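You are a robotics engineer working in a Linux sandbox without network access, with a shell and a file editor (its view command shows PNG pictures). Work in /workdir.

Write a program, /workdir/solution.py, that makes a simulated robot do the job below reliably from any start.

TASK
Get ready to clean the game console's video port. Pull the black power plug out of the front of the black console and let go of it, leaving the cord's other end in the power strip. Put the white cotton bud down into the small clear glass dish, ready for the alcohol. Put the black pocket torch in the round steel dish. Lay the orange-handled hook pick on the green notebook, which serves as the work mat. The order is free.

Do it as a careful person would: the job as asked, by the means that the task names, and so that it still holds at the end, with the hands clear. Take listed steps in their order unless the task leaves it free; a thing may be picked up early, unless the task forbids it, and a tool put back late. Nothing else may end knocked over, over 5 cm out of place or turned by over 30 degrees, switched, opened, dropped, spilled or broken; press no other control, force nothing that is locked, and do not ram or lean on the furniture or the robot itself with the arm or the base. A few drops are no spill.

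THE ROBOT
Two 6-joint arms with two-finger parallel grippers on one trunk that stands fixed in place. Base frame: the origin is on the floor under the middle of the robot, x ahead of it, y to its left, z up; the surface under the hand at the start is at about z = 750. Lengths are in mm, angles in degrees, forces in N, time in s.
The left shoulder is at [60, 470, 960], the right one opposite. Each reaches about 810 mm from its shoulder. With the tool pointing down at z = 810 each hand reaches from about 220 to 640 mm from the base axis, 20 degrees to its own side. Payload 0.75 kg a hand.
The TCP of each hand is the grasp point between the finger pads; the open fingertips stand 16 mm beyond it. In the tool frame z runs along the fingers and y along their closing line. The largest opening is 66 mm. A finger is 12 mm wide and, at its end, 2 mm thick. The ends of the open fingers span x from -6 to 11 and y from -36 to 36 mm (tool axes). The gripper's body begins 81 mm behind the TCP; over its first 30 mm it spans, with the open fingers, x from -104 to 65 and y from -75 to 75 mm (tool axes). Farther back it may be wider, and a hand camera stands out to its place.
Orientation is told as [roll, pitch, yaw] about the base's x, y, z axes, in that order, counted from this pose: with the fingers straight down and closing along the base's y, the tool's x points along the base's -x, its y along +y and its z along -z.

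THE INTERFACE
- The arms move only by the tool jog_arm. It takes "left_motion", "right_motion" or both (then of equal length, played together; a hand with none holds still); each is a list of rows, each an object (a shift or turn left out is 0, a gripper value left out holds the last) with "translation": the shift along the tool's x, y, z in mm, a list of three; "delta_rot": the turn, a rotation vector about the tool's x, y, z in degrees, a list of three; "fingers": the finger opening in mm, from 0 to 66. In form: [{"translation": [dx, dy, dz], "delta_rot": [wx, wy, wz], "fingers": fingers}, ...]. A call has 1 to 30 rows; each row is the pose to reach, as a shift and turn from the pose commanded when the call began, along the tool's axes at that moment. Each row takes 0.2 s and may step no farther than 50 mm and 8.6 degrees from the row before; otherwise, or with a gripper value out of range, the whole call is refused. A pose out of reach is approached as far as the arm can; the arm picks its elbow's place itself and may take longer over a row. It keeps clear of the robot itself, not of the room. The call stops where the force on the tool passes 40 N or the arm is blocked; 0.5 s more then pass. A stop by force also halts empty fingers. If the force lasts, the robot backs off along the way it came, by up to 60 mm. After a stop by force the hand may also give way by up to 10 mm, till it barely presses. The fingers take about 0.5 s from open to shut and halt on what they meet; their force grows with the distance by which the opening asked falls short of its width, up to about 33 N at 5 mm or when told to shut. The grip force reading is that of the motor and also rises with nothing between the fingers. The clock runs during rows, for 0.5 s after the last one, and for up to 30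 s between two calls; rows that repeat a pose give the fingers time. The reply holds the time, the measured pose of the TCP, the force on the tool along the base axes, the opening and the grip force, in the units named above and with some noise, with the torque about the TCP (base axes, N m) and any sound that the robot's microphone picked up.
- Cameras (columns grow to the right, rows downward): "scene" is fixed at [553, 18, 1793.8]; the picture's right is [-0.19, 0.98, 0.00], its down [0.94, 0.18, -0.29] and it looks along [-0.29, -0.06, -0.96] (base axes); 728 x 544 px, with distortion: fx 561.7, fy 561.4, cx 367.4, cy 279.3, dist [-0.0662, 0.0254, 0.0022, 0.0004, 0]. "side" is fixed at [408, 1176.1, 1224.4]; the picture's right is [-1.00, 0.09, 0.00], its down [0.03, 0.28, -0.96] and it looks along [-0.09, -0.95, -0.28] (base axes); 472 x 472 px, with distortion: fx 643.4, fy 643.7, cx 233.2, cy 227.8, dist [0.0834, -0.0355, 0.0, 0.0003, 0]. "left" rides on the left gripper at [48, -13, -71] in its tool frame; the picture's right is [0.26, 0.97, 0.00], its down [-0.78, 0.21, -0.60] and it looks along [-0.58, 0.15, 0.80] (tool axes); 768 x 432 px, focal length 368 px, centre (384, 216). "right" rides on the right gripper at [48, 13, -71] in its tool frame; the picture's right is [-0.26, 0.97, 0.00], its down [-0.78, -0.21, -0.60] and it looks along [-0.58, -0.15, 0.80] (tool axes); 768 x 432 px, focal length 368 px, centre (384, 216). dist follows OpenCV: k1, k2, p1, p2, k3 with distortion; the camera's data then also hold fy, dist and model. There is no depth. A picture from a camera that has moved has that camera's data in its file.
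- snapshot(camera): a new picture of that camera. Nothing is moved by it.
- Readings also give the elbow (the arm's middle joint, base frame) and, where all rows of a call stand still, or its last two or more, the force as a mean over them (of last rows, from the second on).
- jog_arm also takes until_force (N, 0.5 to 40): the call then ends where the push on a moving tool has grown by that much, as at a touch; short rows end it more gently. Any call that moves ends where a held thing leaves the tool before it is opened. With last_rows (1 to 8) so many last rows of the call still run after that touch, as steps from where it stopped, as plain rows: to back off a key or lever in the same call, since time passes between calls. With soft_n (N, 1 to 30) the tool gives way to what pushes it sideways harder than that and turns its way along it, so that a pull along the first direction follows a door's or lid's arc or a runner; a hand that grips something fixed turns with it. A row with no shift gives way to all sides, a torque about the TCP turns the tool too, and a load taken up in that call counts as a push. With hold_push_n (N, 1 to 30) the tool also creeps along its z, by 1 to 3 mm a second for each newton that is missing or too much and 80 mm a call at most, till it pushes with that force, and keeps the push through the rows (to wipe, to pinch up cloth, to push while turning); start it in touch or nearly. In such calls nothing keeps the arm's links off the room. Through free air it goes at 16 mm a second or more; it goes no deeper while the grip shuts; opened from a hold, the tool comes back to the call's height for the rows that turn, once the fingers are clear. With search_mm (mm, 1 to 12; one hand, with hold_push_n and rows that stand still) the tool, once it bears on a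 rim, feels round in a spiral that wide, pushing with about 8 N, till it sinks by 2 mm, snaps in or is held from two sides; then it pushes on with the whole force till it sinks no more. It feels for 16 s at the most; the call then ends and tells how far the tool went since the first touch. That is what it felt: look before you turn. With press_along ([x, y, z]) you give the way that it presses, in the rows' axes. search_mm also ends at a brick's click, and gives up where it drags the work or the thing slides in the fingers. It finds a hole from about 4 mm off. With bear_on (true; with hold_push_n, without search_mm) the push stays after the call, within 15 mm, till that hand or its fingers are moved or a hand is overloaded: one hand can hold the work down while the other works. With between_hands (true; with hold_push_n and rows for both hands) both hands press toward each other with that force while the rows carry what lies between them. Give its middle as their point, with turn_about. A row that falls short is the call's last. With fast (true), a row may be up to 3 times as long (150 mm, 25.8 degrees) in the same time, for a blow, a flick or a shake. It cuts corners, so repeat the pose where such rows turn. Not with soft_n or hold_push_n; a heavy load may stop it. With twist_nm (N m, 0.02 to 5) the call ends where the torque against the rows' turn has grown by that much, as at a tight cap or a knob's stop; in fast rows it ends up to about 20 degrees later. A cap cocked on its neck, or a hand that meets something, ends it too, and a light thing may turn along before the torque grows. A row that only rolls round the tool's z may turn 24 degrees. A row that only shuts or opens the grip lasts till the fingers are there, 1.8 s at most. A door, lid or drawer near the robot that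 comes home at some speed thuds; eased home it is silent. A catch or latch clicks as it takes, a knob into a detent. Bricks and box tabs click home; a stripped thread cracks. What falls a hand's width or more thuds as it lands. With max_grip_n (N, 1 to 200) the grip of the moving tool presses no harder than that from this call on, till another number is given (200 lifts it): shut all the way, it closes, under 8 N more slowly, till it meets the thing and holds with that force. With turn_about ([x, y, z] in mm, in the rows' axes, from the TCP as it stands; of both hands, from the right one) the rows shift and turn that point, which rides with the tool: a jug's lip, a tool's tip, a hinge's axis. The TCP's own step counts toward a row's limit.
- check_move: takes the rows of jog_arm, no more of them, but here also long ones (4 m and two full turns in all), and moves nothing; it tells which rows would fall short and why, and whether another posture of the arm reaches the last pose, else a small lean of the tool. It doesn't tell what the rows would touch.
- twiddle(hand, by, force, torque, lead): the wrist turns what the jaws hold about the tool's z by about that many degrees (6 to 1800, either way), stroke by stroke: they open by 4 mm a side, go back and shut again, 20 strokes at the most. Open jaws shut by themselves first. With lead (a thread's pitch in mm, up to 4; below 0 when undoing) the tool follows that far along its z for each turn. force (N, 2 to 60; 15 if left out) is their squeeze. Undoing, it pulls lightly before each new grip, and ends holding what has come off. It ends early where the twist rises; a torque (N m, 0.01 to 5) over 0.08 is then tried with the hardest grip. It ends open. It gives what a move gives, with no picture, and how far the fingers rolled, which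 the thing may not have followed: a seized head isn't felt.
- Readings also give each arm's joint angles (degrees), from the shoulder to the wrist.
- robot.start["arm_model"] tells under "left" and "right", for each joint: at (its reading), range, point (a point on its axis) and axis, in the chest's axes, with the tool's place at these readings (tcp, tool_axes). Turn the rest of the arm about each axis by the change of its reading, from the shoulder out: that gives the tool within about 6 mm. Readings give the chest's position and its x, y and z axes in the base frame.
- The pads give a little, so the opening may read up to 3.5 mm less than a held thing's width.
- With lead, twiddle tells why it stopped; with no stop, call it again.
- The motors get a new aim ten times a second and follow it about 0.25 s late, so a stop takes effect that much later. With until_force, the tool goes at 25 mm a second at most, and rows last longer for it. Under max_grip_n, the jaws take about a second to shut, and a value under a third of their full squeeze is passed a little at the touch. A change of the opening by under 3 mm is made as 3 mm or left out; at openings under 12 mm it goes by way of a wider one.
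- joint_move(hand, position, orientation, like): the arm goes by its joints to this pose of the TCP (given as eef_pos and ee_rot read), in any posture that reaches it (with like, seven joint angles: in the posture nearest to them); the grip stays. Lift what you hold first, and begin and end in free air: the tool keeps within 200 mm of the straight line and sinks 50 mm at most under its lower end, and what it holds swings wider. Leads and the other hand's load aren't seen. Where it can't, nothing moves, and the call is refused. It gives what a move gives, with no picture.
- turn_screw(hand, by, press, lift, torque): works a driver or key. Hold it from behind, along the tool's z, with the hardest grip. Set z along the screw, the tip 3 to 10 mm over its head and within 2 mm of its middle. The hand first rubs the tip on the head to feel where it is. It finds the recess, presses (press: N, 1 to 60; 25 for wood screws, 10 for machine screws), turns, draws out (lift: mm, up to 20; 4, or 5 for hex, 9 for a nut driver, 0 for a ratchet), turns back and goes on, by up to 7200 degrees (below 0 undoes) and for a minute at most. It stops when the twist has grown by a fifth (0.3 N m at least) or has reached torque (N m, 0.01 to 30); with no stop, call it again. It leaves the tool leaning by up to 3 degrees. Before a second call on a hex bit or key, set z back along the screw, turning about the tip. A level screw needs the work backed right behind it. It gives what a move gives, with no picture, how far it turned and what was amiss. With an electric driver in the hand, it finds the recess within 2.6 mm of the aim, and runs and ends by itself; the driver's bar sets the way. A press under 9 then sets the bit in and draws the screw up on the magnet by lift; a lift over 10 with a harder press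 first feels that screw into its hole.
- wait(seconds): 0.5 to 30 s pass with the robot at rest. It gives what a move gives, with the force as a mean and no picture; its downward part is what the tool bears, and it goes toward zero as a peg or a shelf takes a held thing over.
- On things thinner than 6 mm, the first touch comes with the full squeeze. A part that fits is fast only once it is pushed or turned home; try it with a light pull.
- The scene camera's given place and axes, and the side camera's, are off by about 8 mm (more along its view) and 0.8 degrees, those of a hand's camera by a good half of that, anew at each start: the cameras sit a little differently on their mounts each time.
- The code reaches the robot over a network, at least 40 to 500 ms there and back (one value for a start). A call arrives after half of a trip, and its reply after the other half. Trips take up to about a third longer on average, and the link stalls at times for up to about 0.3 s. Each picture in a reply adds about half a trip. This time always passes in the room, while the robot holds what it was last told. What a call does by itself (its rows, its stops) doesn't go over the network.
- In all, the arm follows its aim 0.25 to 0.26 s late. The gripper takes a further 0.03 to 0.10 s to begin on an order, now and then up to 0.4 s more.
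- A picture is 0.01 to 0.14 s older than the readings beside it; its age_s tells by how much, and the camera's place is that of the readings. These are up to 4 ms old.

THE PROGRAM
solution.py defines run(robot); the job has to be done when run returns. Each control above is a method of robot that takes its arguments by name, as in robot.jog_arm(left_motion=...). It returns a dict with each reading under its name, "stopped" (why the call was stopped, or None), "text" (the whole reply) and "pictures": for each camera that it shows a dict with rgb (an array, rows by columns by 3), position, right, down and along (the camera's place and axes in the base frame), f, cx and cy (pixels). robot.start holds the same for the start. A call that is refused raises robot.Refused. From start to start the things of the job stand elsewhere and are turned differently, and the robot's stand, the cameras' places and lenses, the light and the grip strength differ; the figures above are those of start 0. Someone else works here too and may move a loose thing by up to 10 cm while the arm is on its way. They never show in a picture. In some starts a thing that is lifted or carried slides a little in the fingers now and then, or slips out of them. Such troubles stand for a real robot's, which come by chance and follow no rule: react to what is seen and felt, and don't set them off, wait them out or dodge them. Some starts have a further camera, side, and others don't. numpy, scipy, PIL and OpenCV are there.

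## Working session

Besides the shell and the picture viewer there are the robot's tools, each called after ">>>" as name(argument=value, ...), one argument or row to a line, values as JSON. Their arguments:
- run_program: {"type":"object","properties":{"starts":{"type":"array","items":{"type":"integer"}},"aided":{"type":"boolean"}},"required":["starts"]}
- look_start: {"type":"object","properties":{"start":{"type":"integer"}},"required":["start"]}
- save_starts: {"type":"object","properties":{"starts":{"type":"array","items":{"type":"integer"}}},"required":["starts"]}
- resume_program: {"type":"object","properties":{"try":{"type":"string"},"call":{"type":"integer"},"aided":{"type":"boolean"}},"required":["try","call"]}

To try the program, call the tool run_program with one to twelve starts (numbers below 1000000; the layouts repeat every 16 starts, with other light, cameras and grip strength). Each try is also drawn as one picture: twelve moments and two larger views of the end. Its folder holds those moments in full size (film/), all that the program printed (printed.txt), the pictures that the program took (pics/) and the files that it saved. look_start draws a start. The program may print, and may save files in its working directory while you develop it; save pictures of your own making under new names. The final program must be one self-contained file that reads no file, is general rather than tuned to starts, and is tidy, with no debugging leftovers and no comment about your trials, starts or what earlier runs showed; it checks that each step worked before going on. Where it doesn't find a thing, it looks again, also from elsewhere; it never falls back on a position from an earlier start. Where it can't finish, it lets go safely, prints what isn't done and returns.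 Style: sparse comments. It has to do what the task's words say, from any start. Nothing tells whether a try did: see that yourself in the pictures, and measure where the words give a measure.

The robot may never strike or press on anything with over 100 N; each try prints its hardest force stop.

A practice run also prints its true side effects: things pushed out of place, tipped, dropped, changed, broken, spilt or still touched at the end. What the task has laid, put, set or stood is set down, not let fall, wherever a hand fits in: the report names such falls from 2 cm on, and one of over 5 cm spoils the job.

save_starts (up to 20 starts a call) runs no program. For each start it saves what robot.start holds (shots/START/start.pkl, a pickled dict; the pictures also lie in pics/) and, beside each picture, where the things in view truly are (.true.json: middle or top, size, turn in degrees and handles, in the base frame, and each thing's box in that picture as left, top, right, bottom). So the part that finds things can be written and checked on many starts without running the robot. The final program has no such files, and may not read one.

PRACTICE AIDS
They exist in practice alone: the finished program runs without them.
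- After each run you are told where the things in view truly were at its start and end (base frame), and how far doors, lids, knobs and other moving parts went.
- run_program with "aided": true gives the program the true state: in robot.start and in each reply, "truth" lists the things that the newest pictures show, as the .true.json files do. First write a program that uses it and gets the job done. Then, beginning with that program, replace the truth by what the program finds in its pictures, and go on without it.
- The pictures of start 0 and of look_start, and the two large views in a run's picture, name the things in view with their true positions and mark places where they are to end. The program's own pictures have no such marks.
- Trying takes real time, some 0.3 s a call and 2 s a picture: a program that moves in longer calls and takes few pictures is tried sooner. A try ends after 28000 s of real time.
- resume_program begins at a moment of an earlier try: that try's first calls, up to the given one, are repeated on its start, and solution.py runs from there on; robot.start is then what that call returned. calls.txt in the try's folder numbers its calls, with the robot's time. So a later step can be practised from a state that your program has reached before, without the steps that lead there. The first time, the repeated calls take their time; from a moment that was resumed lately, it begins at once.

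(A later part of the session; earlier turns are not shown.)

>>> run_program(
  starts=[500000,500001,500002,500003,500004,500005,500006,500007,500008,500009],
)

```text
start 500000: the program ran to its end; ended at 518 s after 257 calls; force stops 1, the hardest at 40 N; side effects: none; picture: runs/035_start500000/film.png
truly, at the start (base frame, mm): console power plug middle [607.0, -98.0, 779.0], turned -90.0 degrees; cotton bud middle [327.0, -23.0, 752.0], turned -99.0 degrees; small glass dish middle [387.0, -82.0, 767.0], turned 152.0 degrees; pocket torch middle [431.0, -220.0, 760.0], turned -91.0 degrees; steel parts dish middle [298.0, -316.0, 771.0], turned 102.0 degrees; hook pick middle [233.0, -80.0, 758.0], turned 79.0 degrees; notebook middle [325.0, 236.0, 756.0], turned 155.0 degrees; torch button middle [430.0, -235.0, 770.0], slid to -0.0 (shut 0.0, open 2.0); console video plug middle [515.0, 97.0, 755.0], turned -140.0 degrees; bottle cap middle [635.0, -322.0, 937.0], turned -102.0 degrees; wooden toothpick middle [465.0, -253.0, 753.0], turned 13.0 degrees; alcohol bottle middle [635.0, -322.0, 846.0], turned -102.0 degrees; console power button middle [672.0, -84.0, 807.0], slid to -0.0 (shut 0.0, open 2.0); video lead middle [612.0, 251.0, 754.0]; console power cord middle [642.0, -154.0, 763.0]; disc lid middle [746.0, 53.0, 809.0], turned to -0.0 degrees (shut 0.0, open 100.0)
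truly, at the end (base frame, mm): console power plug middle [587.0, -122.0, 760.0], turned -79.0 degrees; cotton bud middle [399.0, -85.0, 779.0], turned 160.0 degrees; small glass dish middle [387.0, -82.0, 767.0], turned 152.0 degrees; pocket torch middle [297.0, -313.0, 774.0], turned -100.0 degrees; steel parts dish middle [298.0, -316.0, 771.0], turned 102.0 degrees; hook pick middle [320.0, 238.0, 771.0], turned 70.0 degrees; notebook middle [325.0, 236.0, 756.0], turned 155.0 degrees; number three button middle [482.0, 525.0, 779.0], slid to -0.0 (shut 0.0, open 2.0); number four button middle [482.0, 506.0, 779.0], slid to -0.0 (shut 0.0, open 2.0); right thumb stick middle [507.0, 491.0, 791.0], turned to 0.0 degrees (shut 0.0, open 20.0); game controller middle [480.0, 535.0, 764.0], turned -90.0 degrees; right stick dome middle [507.0, 491.0, 778.0], turned to -0.0 degrees (shut 0.0, open 20.0); torch button middle [295.0, -327.0, 784.0], slid to -0.0 (shut 0.0, open 2.0); flowered mug middle [509.0, -770.0, 802.0], turned -132.0 degrees; small usb plug middle [576.0, 448.0, 754.0], turned 175.0 degrees; bottle cap middle [635.0, -322.0, 937.0], turned -102.0 degrees
truly, parts that move: torch button slides from 0 (shut) to 2 (open) mm: -0 at the start, -0 to -0 on the way, -0 at the end; console power button slides from 0 (shut) to 2 (open) mm: -0 at the start, -0 to -0 on the way, -0 at the end; disc lid turns from 0 (shut) to 100 (open) degrees: -0 at the start, -0 to -0 on the way, -0 at the end; number three button slides from 0 (shut) to 2 (open) mm: -0 at the start, -0 to -0 on the way, -0 at the end; number four button slides from 0 (shut) to 2 (open) mm: -0 at the start, -0 to -0 on the way, -0 at the end; right thumb stick turns from 0 (shut) to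 20 (open) degrees: 0 at the start, 0 to 0 on the way, 0 at the end; link button slides from 0 (shut) to 2 (open) mm: -0 at the start, -0 to -0 on the way, -0 at the end; right stick dome turns from 0 (shut) to 20 (open) degrees: -0 at the start, -0 to -0 on the way, -0 at the end

start 500001: the program ran to its end; ended at 504 s after 248 calls; force stops 1, the hardest at 40 N; side effects: none; picture: runs/035_start500001/film.png
truly, at the start (base frame, mm): console power plug middle [607.0, -98.0, 779.0], turned -90.0 degrees; cotton bud middle [314.0, 52.0, 752.0], turned -20.0 degrees; small glass dish middle [489.0, -17.0, 767.0], turned 123.0 degrees; pocket torch middle [431.0, -220.0, 760.0], turned -91.0 degrees; steel parts dish middle [309.0, -276.0, 771.0], turned 96.0 degrees; hook pick middle [346.0, -73.0, 758.0], turned 31.0 degrees; notebook middle [349.0, 267.0, 756.0], turned -178.0 degrees; console video plug middle [515.0, 97.0, 755.0], turned -140.0 degrees; torch button middle [430.0, -235.0, 770.0], slid to -0.0 (shut 0.0, open 2.0); video lead middle [612.0, 251.0, 754.0]; wooden toothpick middle [465.0, -253.0, 753.0], turned 13.0 degrees; bottle cap middle [635.0, -322.0, 937.0], turned -102.0 degrees; console power button middle [672.0, -84.0, 807.0], slid to -0.0 (shut 0.0, open 2.0); disc lid middle [746.0, 53.0, 809.0], turned to -0.0 degrees (shut 0.0, open 100.0)
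truly, at the end (base frame, mm): console power plug middle [587.0, -119.0, 760.0], turned -78.0 degrees; cotton bud middle [490.0, -29.0, 779.0], turned 102.0 degrees; small glass dish middle [489.0, -17.0, 767.0], turned 123.0 degrees; pocket torch middle [307.0, -276.0, 774.0], turned -91.0 degrees; steel parts dish middle [309.0, -276.0, 771.0], turned 96.0 degrees; hook pick middle [350.0, 268.0, 771.0], turned 30.0 degrees; notebook middle [349.0, 267.0, 756.0], turned -178.0 degrees; number two button middle [482.0, 544.0, 779.0], slid to -0.0 (shut 0.0, open 2.0); number three button middle [482.0, 525.0, 779.0], slid to -0.0 (shut 0.0, open 2.0); number one button middle [482.0, 563.0, 779.0], slid to -0.0 (shut 0.0, open 2.0); number four button middle [482.0, 506.0, 779.0], slid to -0.0 (shut 0.0, open 2.0); left thumb stick middle [507.0, 579.0, 791.0], turned to 0.0 degrees (shut 0.0, open 20.0); right thumb stick middle [507.0, 491.0, 791.0], turned to 0.0 degrees (shut 0.0, open 20.0); link button middle [506.0, 535.0, 779.0], slid to -0.0 (shut 0.0, open 2.0); game controller middle [480.0, 535.0, 764.0], turned -90.0 degrees; left stick dome middle [507.0, 579.0, 778.0], turned to -0.0 degrees (shut 0.0, open 20.0)
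truly, parts that move: torch button slides from 0 (shut) to 2 (open) mm: -0 at the start, -0 to -0 on the way, -0 at the end; console power button slides from 0 (shut) to 2 (open) mm: -0 at the start, -0 to -0 on the way, -0 at the end; disc lid turns from 0 (shut) to 100 (open) degrees: -0 at the start, -0 to -0 on the way, -0 at the end; number two button slides from 0 (shut) to 2 (open) mm: -0 at the start, -0 to -0 on the way, -0 at the end; number three button slides from 0 (shut) to 2 (open) mm: -0 at the start, -0 to -0 on the way, -0 at the end; number one button slides from 0 (shut) to 2 (open) mm: -0 at the start, -0 to -0 on the way, -0 at the end; number four button slides from 0 (shut) to 2 (open) mm: -0 at the start, -0 to -0 on the way, -0 at the end; left thumb stick turns from 0 (shut) to 20 (open) degrees: 0 at the start, 0 to 0 on the way, 0 at the end

start 500002: the program ran to its end; ended at 497 s after 284 calls; force stops 0; side effects: none; picture: runs/035_start500002/film.png
truly, at the start (base frame, mm): console power plug middle [657.0, -148.0, 779.0], turned -90.0 degrees; cotton bud middle [405.0, 8.0, 752.0], turned -65.0 degrees; small glass dish middle [323.0, -141.0, 767.0], turned 73.0 degrees; pocket torch middle [481.0, -270.0, 760.0], turned -91.0 degrees; steel parts dish middle [339.0, -387.0, 771.0], turned 56.0 degrees; hook pick middle [386.0, -214.0, 758.0], turned 172.0 degrees; notebook middle [337.0, 211.0, 756.0], turned -86.0 degrees; torch button middle [480.0, -285.0, 770.0], slid to -0.0 (shut 0.0, open 2.0); wooden toothpick middle [515.0, -303.0, 753.0], turned 13.0 degrees; bottle cap middle [685.0, -372.0, 937.0], turned -102.0 degrees; alcohol bottle middle [685.0, -372.0, 846.0], turned -102.0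 degrees; console video plug middle [565.0, 47.0, 755.0], turned -140.0 degrees; console power cord middle [692.0, -204.0, 763.0]; console power button middle [722.0, -134.0, 807.0], slid to -0.0 (shut 0.0, open 2.0); power strip switch middle [772.0, -275.0, 783.0], turned to 12.0 degrees (shut -12.0, open 12.0); video lead middle [662.0, 201.0, 754.0]
truly, at the end (base frame, mm): console power plug middle [636.0, -172.0, 760.0], turned -77.0 degrees; cotton bud middle [334.0, -145.0, 779.0], turned -22.0 degrees; small glass dish middle [323.0, -141.0, 767.0], turned 73.0 degrees; pocket torch middle [342.0, -387.0, 774.0], turned -100.0 degrees; steel parts dish middle [339.0, -387.0, 771.0], turned 56.0 degrees; hook pick middle [339.0, 206.0, 771.0], turned -180.0 degrees; notebook middle [337.0, 211.0, 756.0], turned -86.0 degrees; torch button middle [339.0, -401.0, 784.0], slid to -0.0 (shut 0.0, open 2.0); number one button middle [532.0, 513.0, 779.0], slid to -0.0 (shut 0.0, open 2.0); number two button middle [532.0, 494.0, 779.0], slid to -0.0 (shut 0.0, open 2.0); number three button middle [532.0, 475.0, 779.0], slid to -0.0 (shut 0.0, open 2.0); left thumb stick middle [557.0, 529.0, 791.0], turned to 0.0 degrees (shut 0.0, open 20.0); number four button middle [532.0, 456.0, 779.0], slid to -0.0 (shut 0.0, open 2.0); left stick dome middle [557.0, 529.0, 778.0], turned to -0.0 degrees (shut 0.0, open 20.0); game controller middle [530.0, 485.0, 764.0], turned -90.0 degrees; link button middle [556.0, 485.0, 779.0], slid to -0.0 (shut 0.0, open 2.0)
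truly, parts that move: torch button slides from 0 (shut) to 2 (open) mm: -0 at the start, -0 to -0 on the way, -0 at the end; console power button slides from 0 (shut) to 2 (open) mm: -0 at the start, -0 to -0 on the way, -0 at the end; power strip switch turns from -12 (shut) to 12 (open) degrees: 12 at the start, 12 to 12 on the way, 12 at the end; number one button slides from 0 (shut) to 2 (open) mm: -0 at the start, -0 to -0 on the way, -0 at the end; number two button slides from 0 (shut) to 2 (open) mm: -0 at the start, -0 to -0 on the way, -0 at the end; number three button slides from 0 (shut) to 2 (open) mm: -0 at the start, -0 to -0 on the way, -0 at the end; left thumb stick turns from 0 (shut) to 20 (open) degrees: 0 at the start, 0 to 0 on the way, 0 at the end; number four button slides from 0 (shut) to 2 (open) mm: -0 at the start, -0 to -0 on the way, -0 at the end

start 500003: the program ran to its end; ended at 497 s after 284 calls; force stops 1, the hardest at 40 N; side effects: none; picture: runs/035_start500003/film.png
truly, at the start (base frame, mm): console power plug middle [657.0, -148.0, 779.0], turned -90.0 degrees; cotton bud middle [276.0, 23.0, 752.0], turned 110.0 degrees; small glass dish middle [488.0, -101.0, 767.0], turned -133.0 degrees; pocket torch middle [481.0, -270.0, 760.0], turned -91.0 degrees; steel parts dish middle [314.0, -403.0, 771.0], turned 77.0 degrees; hook pick middle [341.0, -158.0, 758.0], turned 63.0 degrees; notebook middle [344.0, 175.0, 756.0], turned -80.0 degrees; bottle cap middle [685.0, -372.0, 937.0], turned -102.0 degrees; console video plug middle [565.0, 47.0, 755.0], turned -140.0 degrees; torch button middle [480.0, -285.0, 770.0], slid to -0.0 (shut 0.0, open 2.0); wooden toothpick middle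 [515.0, -303.0, 753.0], turned 13.0 degrees; alcohol bottle middle [685.0, -372.0, 846.0], turned -102.0 degrees; video lead middle [662.0, 201.0, 754.0]
truly, at the end (base frame, mm): console power plug middle [638.0, -169.0, 760.0], turned -80.0 degrees; cotton bud middle [497.0, -108.0, 779.0], turned 151.0 degrees; small glass dish middle [488.0, -101.0, 767.0], turned -133.0 degrees; pocket torch middle [314.0, -401.0, 774.0], turned -100.0 degrees; steel parts dish middle [314.0, -403.0, 771.0], turned 77.0 degrees; hook pick middle [339.0, 167.0, 771.0], turned -170.0 degrees; notebook middle [344.0, 175.0, 756.0], turned -80.0 degrees; torch button middle [311.0, -416.0, 784.0], slid to -0.0 (shut 0.0, open 2.0); number one button middle [532.0, 513.0, 779.0], slid to -0.0 (shut 0.0, open 2.0); number two button middle [532.0, 494.0, 779.0], slid to -0.0 (shut 0.0, open 2.0); number three button middle [532.0, 475.0, 779.0], slid to -0.0 (shut 0.0, open 2.0); left thumb stick middle [557.0, 529.0, 791.0], turned to 0.0 degrees (shut 0.0, open 20.0); number four button middle [532.0, 456.0, 779.0], slid to -0.0 (shut 0.0, open 2.0); left stick dome middle [557.0, 529.0, 778.0], turned to -0.0 degrees (shut 0.0, open 20.0); game controller middle [530.0, 485.0, 764.0], turned -90.0 degrees; link button middle [556.0, 485.0, 779.0], slid to -0.0 (shut 0.0, open 2.0)
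truly, parts that move: torch button slides from 0 (shut) to 2 (open) mm: -0 at the start, -0 to -0 on the way, -0 at the end; number one button slides from 0 (shut) to 2 (open) mm: -0 at the start, -0 to -0 on the way, -0 at the end; number two button slides from 0 (shut) to 2 (open) mm: -0 at the start, -0 to -0 on the way, -0 at the end; number three button slides from 0 (shut) to 2 (open) mm: -0 at the start, -0 to -0 on the way, -0 at the end; left thumb stick turns from 0 (shut) to 20 (open) degrees: 0 at the start, 0 to 0 on the way, 0 at the end; number four button slides from 0 (shut) to 2 (open) mm: -0 at the start, -0 to -0 on the way, -0 at the end; left stick dome turns from 0 (shut) to 20 (open) degrees: -0 at the start, -0 to -0 on the way, -0 at the end; link button slides from 0 (shut) to 2 (open) mm: -0 at the start, -0 to -0 on the way, -0 at the end

start 500004: the program ran to its end; ended at 539 s after 282 calls; force stops 0; side effects: none; picture: runs/035_start500004/film.png
truly, at the start (base frame, mm): console power plug middle [607.0, -98.0, 779.0], turned -90.0 degrees; cotton bud middle [379.0, -11.0, 752.0], turned -137.0 degrees; small glass dish middle [385.0, -96.0, 767.0], turned -76.0 degrees; pocket torch middle [431.0, -220.0, 760.0], turned -91.0 degrees; steel parts dish middle [261.0, -214.0, 771.0], turned -97.0 degrees; hook pick middle [224.0, -1.0, 758.0], turned -101.0 degrees; notebook middle [303.0, 284.0, 756.0], turned 89.0 degrees; console video plug middle [515.0, 97.0, 755.0], turned -140.0 degrees; torch button middle [430.0, -235.0, 770.0], slid to -0.0 (shut 0.0, open 2.0); wooden toothpick middle [465.0, -252.0, 753.0], turned 13.0 degrees; bottle cap middle [635.0, -322.0, 937.0], turned -102.0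 degrees; video lead middle [612.0, 252.0, 754.0]; alcohol bottle middle [635.0, -322.0, 846.0], turned -102.0 degrees; console power button middle [672.0, -84.0, 807.0], slid to -0.0 (shut 0.0, open 2.0)
truly, at the end (base frame, mm): console power plug middle [589.0, -118.0, 760.0], turned -80.0 degrees; cotton bud middle [395.0, -101.0, 779.0], turned 151.0 degrees; small glass dish middle [385.0, -96.0, 767.0], turned -76.0 degrees; pocket torch middle [259.0, -206.0, 774.0], turned -70.0 degrees; steel parts dish middle [258.0, -213.0, 771.0], turned -102.0 degrees; hook pick middle [301.0, 291.0, 771.0], turned 0.0 degrees; notebook middle [303.0, 284.0, 756.0], turned 89.0 degrees; number two button middle [482.0, 544.0, 779.0], slid to -0.0 (shut 0.0, open 2.0); number three button middle [482.0, 525.0, 779.0], slid to -0.0 (shut 0.0, open 2.0); number one button middle [482.0, 563.0, 779.0], slid to -0.0 (shut 0.0, open 2.0); number four button middle [482.0, 506.0, 779.0], slid to -0.0 (shut 0.0, open 2.0); left thumb stick middle [507.0, 579.0, 791.0], turned to 0.0 degrees (shut 0.0, open 20.0); right thumb stick middle [507.0, 491.0, 791.0], turned to 0.0 degrees (shut 0.0, open 20.0); link button middle [506.0, 535.0, 779.0], slid to -0.0 (shut 0.0, open 2.0); game controller middle [480.0, 535.0, 764.0], turned -90.0 degrees; left stick dome middle [507.0, 579.0, 778.0], turned to -0.0 degrees (shut 0.0, open 20.0)
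truly, parts that move: torch button slides from 0 (shut) to 2 (open) mm: -0 at the start, -0 to -0 on the way, -0 at the end; console power button slides from 0 (shut) to 2 (open) mm: -0 at the start, -0 to -0 on the way, -0 at the end; number two button slides from 0 (shut) to 2 (open) mm: -0 at the start, -0 to -0 on the way, -0 at the end; number three button slides from 0 (shut) to 2 (open) mm: -0 at the start, -0 to -0 on the way, -0 at the end; number one button slides from 0 (shut) to 2 (open) mm: -0 at the start, -0 to -0 on the way, -0 at the end; number four button slides from 0 (shut) to 2 (open) mm: -0 at the start, -0 to -0 on the way, -0 at the end; left thumb stick turns from 0 (shut) to 20 (open) degrees: 0 at the start, 0 to 0 on the way, 0 at the end; right thumb stick turns from 0 (shut) to 20 (open) degrees: 0 at the start, 0 to 0 on the way, 0 at the end

start 500005: the program ran to its end; ended at 512 s after 241 calls; force stops 1, the hardest at 40 N; side effects: none; picture: runs/035_start500005/film.png
truly, at the start (base frame, mm): console power plug middle [657.0, -148.0, 779.0], turned -90.0 degrees; cotton bud middle [290.0, -4.0, 752.0], turned -136.0 degrees; small glass dish middle [529.0, -232.0, 767.0], turned 94.0 degrees; pocket torch middle [481.0, -270.0, 760.0], turned -91.0 degrees; steel parts dish middle [336.0, -340.0, 771.0], turned -34.0 degrees; hook pick middle [362.0, -130.0, 758.0], turned -17.0 degrees; notebook middle [356.0, 166.0, 756.0], turned 102.0 degrees; torch button middle [480.0, -285.0, 770.0], slid to -0.0 (shut 0.0, open 2.0); wooden toothpick middle [515.0, -303.0, 753.0], turned 13.0 degrees; bottle cap middle [685.0, -372.0, 937.0], turned -102.0 degrees; alcohol bottle middle [685.0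, -372.0, 846.0], turned -102.0 degrees; console video plug middle [565.0, 47.0, 755.0], turned -140.0 degrees; console power cord middle [692.0, -204.0, 763.0]; console power button middle [722.0, -134.0, 807.0], slid to -0.0 (shut 0.0, open 2.0); power strip switch middle [772.0, -275.0, 783.0], turned to 12.0 degrees (shut -12.0, open 12.0); blue case lid middle [745.0, -506.0, 763.0], turned to -0.0 degrees (shut 0.0, open 178.0)
truly, at the end (base frame, mm): console power plug middle [636.0, -172.0, 760.0], turned -79.0 degrees; cotton bud middle [538.0, -240.0, 779.0], turned 129.0 degrees; small glass dish middle [529.0, -232.0, 767.0], turned 94.0 degrees; pocket torch middle [334.0, -333.0, 774.0], turned -90.0 degrees; steel parts dish middle [335.0, -339.0, 771.0], turned -36.0 degrees; hook pick middle [355.0, 166.0, 771.0], turned 10.0 degrees; notebook middle [356.0, 166.0, 756.0], turned 102.0 degrees; torch button middle [334.0, -348.0, 784.0], slid to -0.0 (shut 0.0, open 2.0); game controller middle [530.0, 485.0, 764.0], turned -90.0 degrees; right thumb stick middle [557.0, 441.0, 791.0], turned to 0.0 degrees (shut 0.0, open 20.0); bottle cap middle [685.0, -372.0, 937.0], turned -102.0 degrees; wooden toothpick middle [517.0, -303.0, 751.0], turned 13.0 degrees; small usb plug middle [626.0, 398.0, 754.0], turned 175.0 degrees; flowered mug middle [559.0, -820.0, 802.0], turned -132.0 degrees; alcohol bottle middle [685.0, -372.0, 846.0], turned -102.0 degrees
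truly, parts that move: torch button slides from 0 (shut) to 2 (open) mm: -0 at the start, -0 to -0 on the way, -0 at the end; console power button slides from 0 (shut) to 2 (open) mm: -0 at the start, -0 to -0 on the way, -0 at the end; power strip switch turns from -12 (shut) to 12 (open) degrees: 12 at the start, 12 to 12 on the way, 12 at the end; blue case lid turns from 0 (shut) to 178 (open) degrees: -0 at the start, -0 to -0 on the way, -0 at the end; right thumb stick turns from 0 (shut) to 20 (open) degrees: 0 at the start, 0 to 0 on the way, 0 at the end; number four button slides from 0 (shut) to 2 (open) mm: -0 at the start, -0 to -0 on the way, -0 at the end; number three button slides from 0 (shut) to 2 (open) mm: -0 at the start, -0 to -0 on the way, -0 at the end; right stick dome turns from 0 (shut) to 20 (open) degrees: 0 at the start, 0 to 0 on the way, 0 at the end

start 500006: the program ran to its end; ended at 528 s after 271 calls; force stops 0; side effects: none; picture: runs/035_start500006/film.png
truly, at the start (base frame, mm): console power plug middle [607.0, -198.0, 779.0], turned -90.0 degrees; cotton bud middle [407.0, -88.0, 752.0], turned 158.0 degrees; small glass dish middle [362.0, -194.0, 767.0], turned 41.0 degrees; pocket torch middle [431.0, -320.0, 760.0], turned -91.0 degrees; steel parts dish middle [302.0, -417.0, 771.0], turned 7.0 degrees; hook pick middle [249.0, -132.0, 758.0], turned 179.0 degrees; notebook middle [307.0, 75.0, 756.0], turned 26.0 degrees; console video plug middle [515.0, -3.0, 755.0], turned -140.0 degrees; torch button middle [430.0, -335.0, 770.0], slid to -0.0 (shut 0.0, open 2.0); wooden toothpick middle [465.0, -352.0, 753.0], turned 13.0 degrees; bottle cap middle [635.0, -422.0, 937.0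], turned -102.0 degrees; alcohol bottle middle [635.0, -422.0, 846.0], turned -102.0 degrees; video lead middle [612.0, 152.0, 754.0]; console power button middle [672.0, -184.0, 807.0], slid to -0.0 (shut 0.0, open 2.0)
truly, at the end (base frame, mm): console power plug middle [584.0, -222.0, 760.0], turned -76.0 degrees; cotton bud middle [353.0, -187.0, 779.0], turned 141.0 degrees; small glass dish middle [362.0, -194.0, 767.0], turned 41.0 degrees; pocket torch middle [304.0, -415.0, 774.0], turned -100.0 degrees; steel parts dish middle [302.0, -417.0, 771.0], turned 7.0 degrees; hook pick middle [308.0, 73.0, 771.0], turned 110.0 degrees; notebook middle [307.0, 75.0, 756.0], turned 26.0 degrees; number one button middle [482.0, 463.0, 779.0], slid to -0.0 (shut 0.0, open 2.0); left thumb stick middle [507.0, 479.0, 791.0], turned to 0.0 degrees (shut 0.0, open 20.0); number two button middle [482.0, 444.0, 779.0], slid to -0.0 (shut 0.0, open 2.0); left stick dome middle [507.0, 479.0, 778.0], turned to -0.0 degrees (shut 0.0, open 20.0); number three button middle [482.0, 425.0, 779.0], slid to -0.0 (shut 0.0, open 2.0); number four button middle [482.0, 406.0, 779.0], slid to -0.0 (shut 0.0, open 2.0); link button middle [506.0, 435.0, 779.0], slid to -0.0 (shut 0.0, open 2.0); game controller middle [480.0, 435.0, 764.0], turned -90.0 degrees; right thumb stick middle [507.0, 391.0, 791.0], turned to 0.0 degrees (shut 0.0, open 20.0)
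truly, parts that move: torch button slides from 0 (shut) to 2 (open) mm: -0 at the start, -0 to -0 on the way, -0 at the end; console power button slides from 0 (shut) to 2 (open) mm: -0 at the start, -0 to -0 on the way, -0 at the end; left thumb stick turns from 0 (shut) to 20 (open) degrees: 0 at the start, 0 to 0 on the way, 0 at the end; number one button slides from 0 (shut) to 2 (open) mm: -0 at the start, -0 to -0 on the way, -0 at the end; number two button slides from 0 (shut) to 2 (open) mm: -0 at the start, -0 to -0 on the way, -0 at the end; left stick dome turns from 0 (shut) to 20 (open) degrees: -0 at the start, -0 to -0 on the way, -0 at the end; number three button slides from 0 (shut) to 2 (open) mm: -0 at the start, -0 to -0 on the way, -0 at the end; number four button slides from 0 (shut) to 2 (open) mm: -0 at the start, -0 to -0 on the way, -0 at the end

start 500007: the program ran to its end; ended at 623 s after 325 calls; force stops 0; side effects: none; picture: runs/035_start500007/film.png
truly, at the start (base frame, mm): console power plug middle [657.0, -248.0, 779.0], turned -90.0 degrees; cotton bud middle [298.0, -165.0, 752.0], turned 23.0 degrees; small glass dish middle [485.0, -186.0, 767.0], turned -104.0 degrees; pocket torch middle [481.0, -370.0, 760.0], turned -91.0 degrees; steel parts dish middle [351.0, -372.0, 771.0], turned -101.0 degrees; hook pick middle [326.0, -240.0, 758.0], turned -168.0 degrees; notebook middle [404.0, 124.0, 756.0], turned 10.0 degrees; console video plug middle [565.0, -53.0, 755.0], turned -140.0 degrees; torch button middle [480.0, -385.0, 770.0], slid to -0.0 (shut 0.0, open 2.0); wooden toothpick middle [515.0, -403.0, 753.0], turned 13.0 degrees; video lead middle [662.0, 101.0, 754.0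]; bottle cap middle [685.0, -472.0, 937.0], turned -102.0 degrees; right thumb stick middle [557.0, 341.0, 791.0], turned to 0.0 degrees (shut 0.0, open 20.0); alcohol bottle middle [685.0, -472.0, 846.0], turned -102.0 degrees
truly, at the end (base frame, mm): console power plug middle [636.0, -275.0, 760.0], turned -78.0 degrees; cotton bud middle [493.0, -195.0, 779.0], turned -50.0 degrees; small glass dish middle [485.0, -186.0, 767.0], turned -104.0 degrees; pocket torch middle [348.0, -375.0, 774.0], turned -99.0 degrees; steel parts dish middle [351.0, -372.0, 771.0], turned -101.0 degrees; hook pick middle [406.0, 127.0, 771.0], turned 79.0 degrees; notebook middle [404.0, 123.0, 756.0], turned 10.0 degrees; torch button middle [346.0, -389.0, 784.0], slid to -0.0 (shut 0.0, open 2.0); left thumb stick middle [557.0, 429.0, 791.0], turned to 0.0 degrees (shut 0.0, open 20.0); game controller middle [530.0, 385.0, 764.0], turned -90.0 degrees; wooden toothpick middle [518.0, -400.0, 751.0], turned 14.0 degrees; bottle cap middle [685.0, -472.0, 937.0], turned -102.0 degrees; right thumb stick middle [557.0, 341.0, 791.0], turned to 0.0 degrees (shut 0.0, open 20.0); alcohol bottle middle [685.0, -472.0, 846.0], turned -102.0 degrees
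truly, parts that move: torch button slides from 0 (shut) to 2 (open) mm: -0 at the start, -0 to -0 on the way, -0 at the end; right thumb stick turns from 0 (shut) to 20 (open) degrees: 0 at the start, 0 to 0 on the way, 0 at the end; left thumb stick turns from 0 (shut) to 20 (open) degrees: 0 at the start, 0 to 0 on the way, 0 at the end; number four button slides from 0 (shut) to 2 (open) mm: -0 at the start, -0 to -0 on the way, -0 at the end; number three button slides from 0 (shut) to 2 (open) mm: -0 at the start, -0 to -0 on the way, -0 at the end; number two button slides from 0 (shut) to 2 (open) mm: -0 at the start, -0 to -0 on the way, -0 at the end; number one button slides from 0 (shut) to 2 (open) mm: -0 at the start, -0 to -0 on the way, -0 at the end; right stick dome turns from 0 (shut) to 20 (open) degrees: 0 at the start, 0 to 0 on the way, 0 at the end

start 500008: the program ran to its end; ended at 490 s after 268 calls; force stops 1, the hardest at 40 N; side effects: none; picture: runs/035_start500008/film.png
truly, at the start (base frame, mm): console power plug middle [657.0, -198.0, 779.0], turned -90.0 degrees; cotton bud middle [408.0, 14.0, 752.0], turned -46.0 degrees; small glass dish middle [473.0, -194.0, 767.0], turned 61.0 degrees; pocket torch middle [481.0, -320.0, 760.0], turned -91.0 degrees; steel parts dish middle [352.0, -347.0, 771.0], turned 14.0 degrees; hook pick middle [388.0, -90.0, 758.0], turned 4.0 degrees; notebook middle [341.0, 225.0, 756.0], turned 15.0 degrees; torch button middle [480.0, -335.0, 770.0], slid to -0.0 (shut 0.0, open 2.0); console video plug middle [565.0, -3.0, 755.0], turned -140.0 degrees; wooden toothpick middle [515.0, -352.0, 753.0], turned 13.0 degrees; bottle cap middle [685.0, -422.0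, 937.0], turned -102.0 degrees; video lead middle [662.0, 152.0, 754.0]; alcohol bottle middle [685.0, -422.0, 846.0], turned -102.0 degrees; right thumb stick middle [557.0, 391.0, 791.0], turned to 0.0 degrees (shut 0.0, open 20.0); console power cord middle [692.0, -254.0, 763.0]; right stick dome middle [557.0, 391.0, 778.0], turned to 0.0 degrees (shut 0.0, open 20.0)
truly, at the end (base frame, mm): console power plug middle [637.0, -228.0, 760.0], turned -80.0 degrees; cotton bud middle [482.0, -202.0, 779.0], turned -47.0 degrees; small glass dish middle [473.0, -194.0, 767.0], turned 61.0 degrees; pocket torch middle [352.0, -340.0, 774.0], turned -90.0 degrees; steel parts dish middle [352.0, -347.0, 771.0], turned 14.0 degrees; hook pick middle [340.0, 226.0, 771.0], turned 101.0 degrees; notebook middle [341.0, 225.0, 756.0], turned 15.0 degrees; torch button middle [352.0, -355.0, 784.0], slid to -0.0 (shut 0.0, open 2.0); number one button middle [532.0, 464.0, 779.0], slid to -0.0 (shut 0.0, open 2.0); left thumb stick middle [557.0, 479.0, 791.0], turned to 0.0 degrees (shut 0.0, open 20.0); number two button middle [532.0, 445.0, 779.0], slid to -0.0 (shut 0.0, open 2.0); number three button middle [532.0, 426.0, 779.0], slid to -0.0 (shut 0.0, open 2.0); left stick dome middle [557.0, 479.0, 778.0], turned to 0.0 degrees (shut 0.0, open 20.0); number four button middle [532.0, 407.0, 779.0], slid to -0.0 (shut 0.0, open 2.0); game controller middle [530.0, 435.0, 764.0], turned -90.0 degrees; link button middle [556.0, 435.0, 779.0], slid to -0.0 (shut 0.0, open 2.0)
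truly, parts that move: torch button slides from 0 (shut) to 2 (open) mm: -0 at the start, -0 to -0 on the way, -0 at the end; right thumb stick turns from 0 (shut) to 20 (open) degrees: 0 at the start, 0 to 0 on the way, 0 at the end; right stick dome turns from 0 (shut) to 20 (open) degrees: 0 at the start, 0 to 0 on the way, 0 at the end; number one button slides from 0 (shut) to 2 (open) mm: -0 at the start, -0 to -0 on the way, -0 at the end; left thumb stick turns from 0 (shut) to 20 (open) degrees: 0 at the start, 0 to 0 on the way, 0 at the end; number two button slides from 0 (shut) to 2 (open) mm: -0 at the start, -0 to -0 on the way, -0 at the end; number three button slides from 0 (shut) to 2 (open) mm: -0 at the start, -0 to -0 on the way, -0 at the end; left stick dome turns from 0 (shut) to 20 (open) degrees: 0 at the start, 0 to 0 on the way, 0 at the end

start 500009: the program ran to its end; ended at 466 s after 236 calls; force stops 0; side effects: none; picture: runs/035_start500009/film.png
truly, at the start (base frame, mm): console power plug middle [607.0, -98.0, 779.0], turned -90.0 degrees; cotton bud middle [420.0, 79.0, 752.0], turned -74.0 degrees; small glass dish middle [404.0, -83.0, 767.0], turned 71.0 degrees; pocket torch middle [431.0, -220.0, 760.0], turned -91.0 degrees; steel parts dish middle [269.0, -202.0, 771.0], turned 94.0 degrees; hook pick middle [240.0, 15.0, 758.0], turned -90.0 degrees; notebook middle [304.0, 298.0, 756.0], turned 164.0 degrees; torch button middle [430.0, -235.0, 770.0], slid to -0.0 (shut 0.0, open 2.0); wooden toothpick middle [465.0, -253.0, 753.0], turned 13.0 degrees; bottle cap middle [635.0, -322.0, 937.0], turned -102.0 degrees; console video plug middle [515.0, 97.0, 755.0], turned -140.0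 degrees
truly, at the end (base frame, mm): console power plug middle [585.0, -121.0, 760.0], turned -77.0 degrees; cotton bud middle [405.0, -95.0, 779.0], turned -88.0 degrees; small glass dish middle [404.0, -83.0, 767.0], turned 71.0 degrees; pocket torch middle [269.0, -196.0, 774.0], turned -71.0 degrees; steel parts dish middle [269.0, -202.0, 771.0], turned 94.0 degrees; hook pick middle [304.0, 299.0, 771.0], turned -110.0 degrees; notebook middle [304.0, 298.0, 756.0], turned 164.0 degrees; number two button middle [482.0, 544.0, 779.0], slid to -0.0 (shut 0.0, open 2.0); number three button middle [482.0, 525.0, 779.0], slid to -0.0 (shut 0.0, open 2.0); number one button middle [482.0, 563.0, 779.0], slid to -0.0 (shut 0.0, open 2.0); number four button middle [482.0, 506.0, 779.0], slid to -0.0 (shut 0.0, open 2.0); left thumb stick middle [507.0, 579.0, 791.0], turned to 0.0 degrees (shut 0.0, open 20.0); right thumb stick middle [507.0, 491.0, 791.0], turned to 0.0 degrees (shut 0.0, open 20.0); link button middle [506.0, 535.0, 779.0], slid to -0.0 (shut 0.0, open 2.0); game controller middle [480.0, 535.0, 764.0], turned -90.0 degrees; right stick dome middle [507.0, 491.0, 778.0], turned to 0.0 degrees (shut 0.0, open 20.0)
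truly, parts that move: torch button slides from 0 (shut) to 2 (open) mm: -0 at the start, -0 to -0 on the way, -0 at the end; number two button slides from 0 (shut) to 2 (open) mm: -0 at the start, -0 to -0 on the way, -0 at the end; number three button slides from 0 (shut) to 2 (open) mm: -0 at the start, -0 to -0 on the way, -0 at the end; number one button slides from 0 (shut) to 2 (open) mm: -0 at the start, -0 to -0 on the way, -0 at the end; number four button slides from 0 (shut) to 2 (open) mm: -0 at the start, -0 to -0 on the way, -0 at the end; left thumb stick turns from 0 (shut) to 20 (open) degrees: 0 at the start, 0 to 0 on the way, 0 at the end; right thumb stick turns from 0 (shut) to 20 (open) degrees: 0 at the start, 0 to 0 on the way, 0 at the end; link button slides from 0 (shut) to 2 (open) mm: -0 at the start, -0 to -0 on the way, -0 at the end
```

```bash
cd /workdir; ls runs | tail -15; for d in runs/035_*; do echo $d; ls $d; break; done; wc -l solution.py; for d in runs/035_*; do echo "$d $(grep -c 'left the tool' $d/calls.txt) $(wc -l < $d/calls.txt)"; done
```

```text
034_start1011
034_start1012
034_start1013
034_start1014
034_start1015
035_start500000
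035_start500001
035_start500002
035_start500003
035_start500004
035_start500005
035_start500006
035_start500007
035_start500008
035_start500009
runs/035_start500000
calls.txt
film
film.png
pics
printed.txt
solution.py
1516 solution.py
runs/035_start500000 0 257
runs/035_start500001 0 248
runs/035_start500002 0 284
runs/035_start500003 0 284
runs/035_start500004 0 282
runs/035_start500005 0 241
runs/035_start500006 0 271
runs/035_start500007 0 325
runs/035_start500008 0 268
runs/035_start500009 0 236
```

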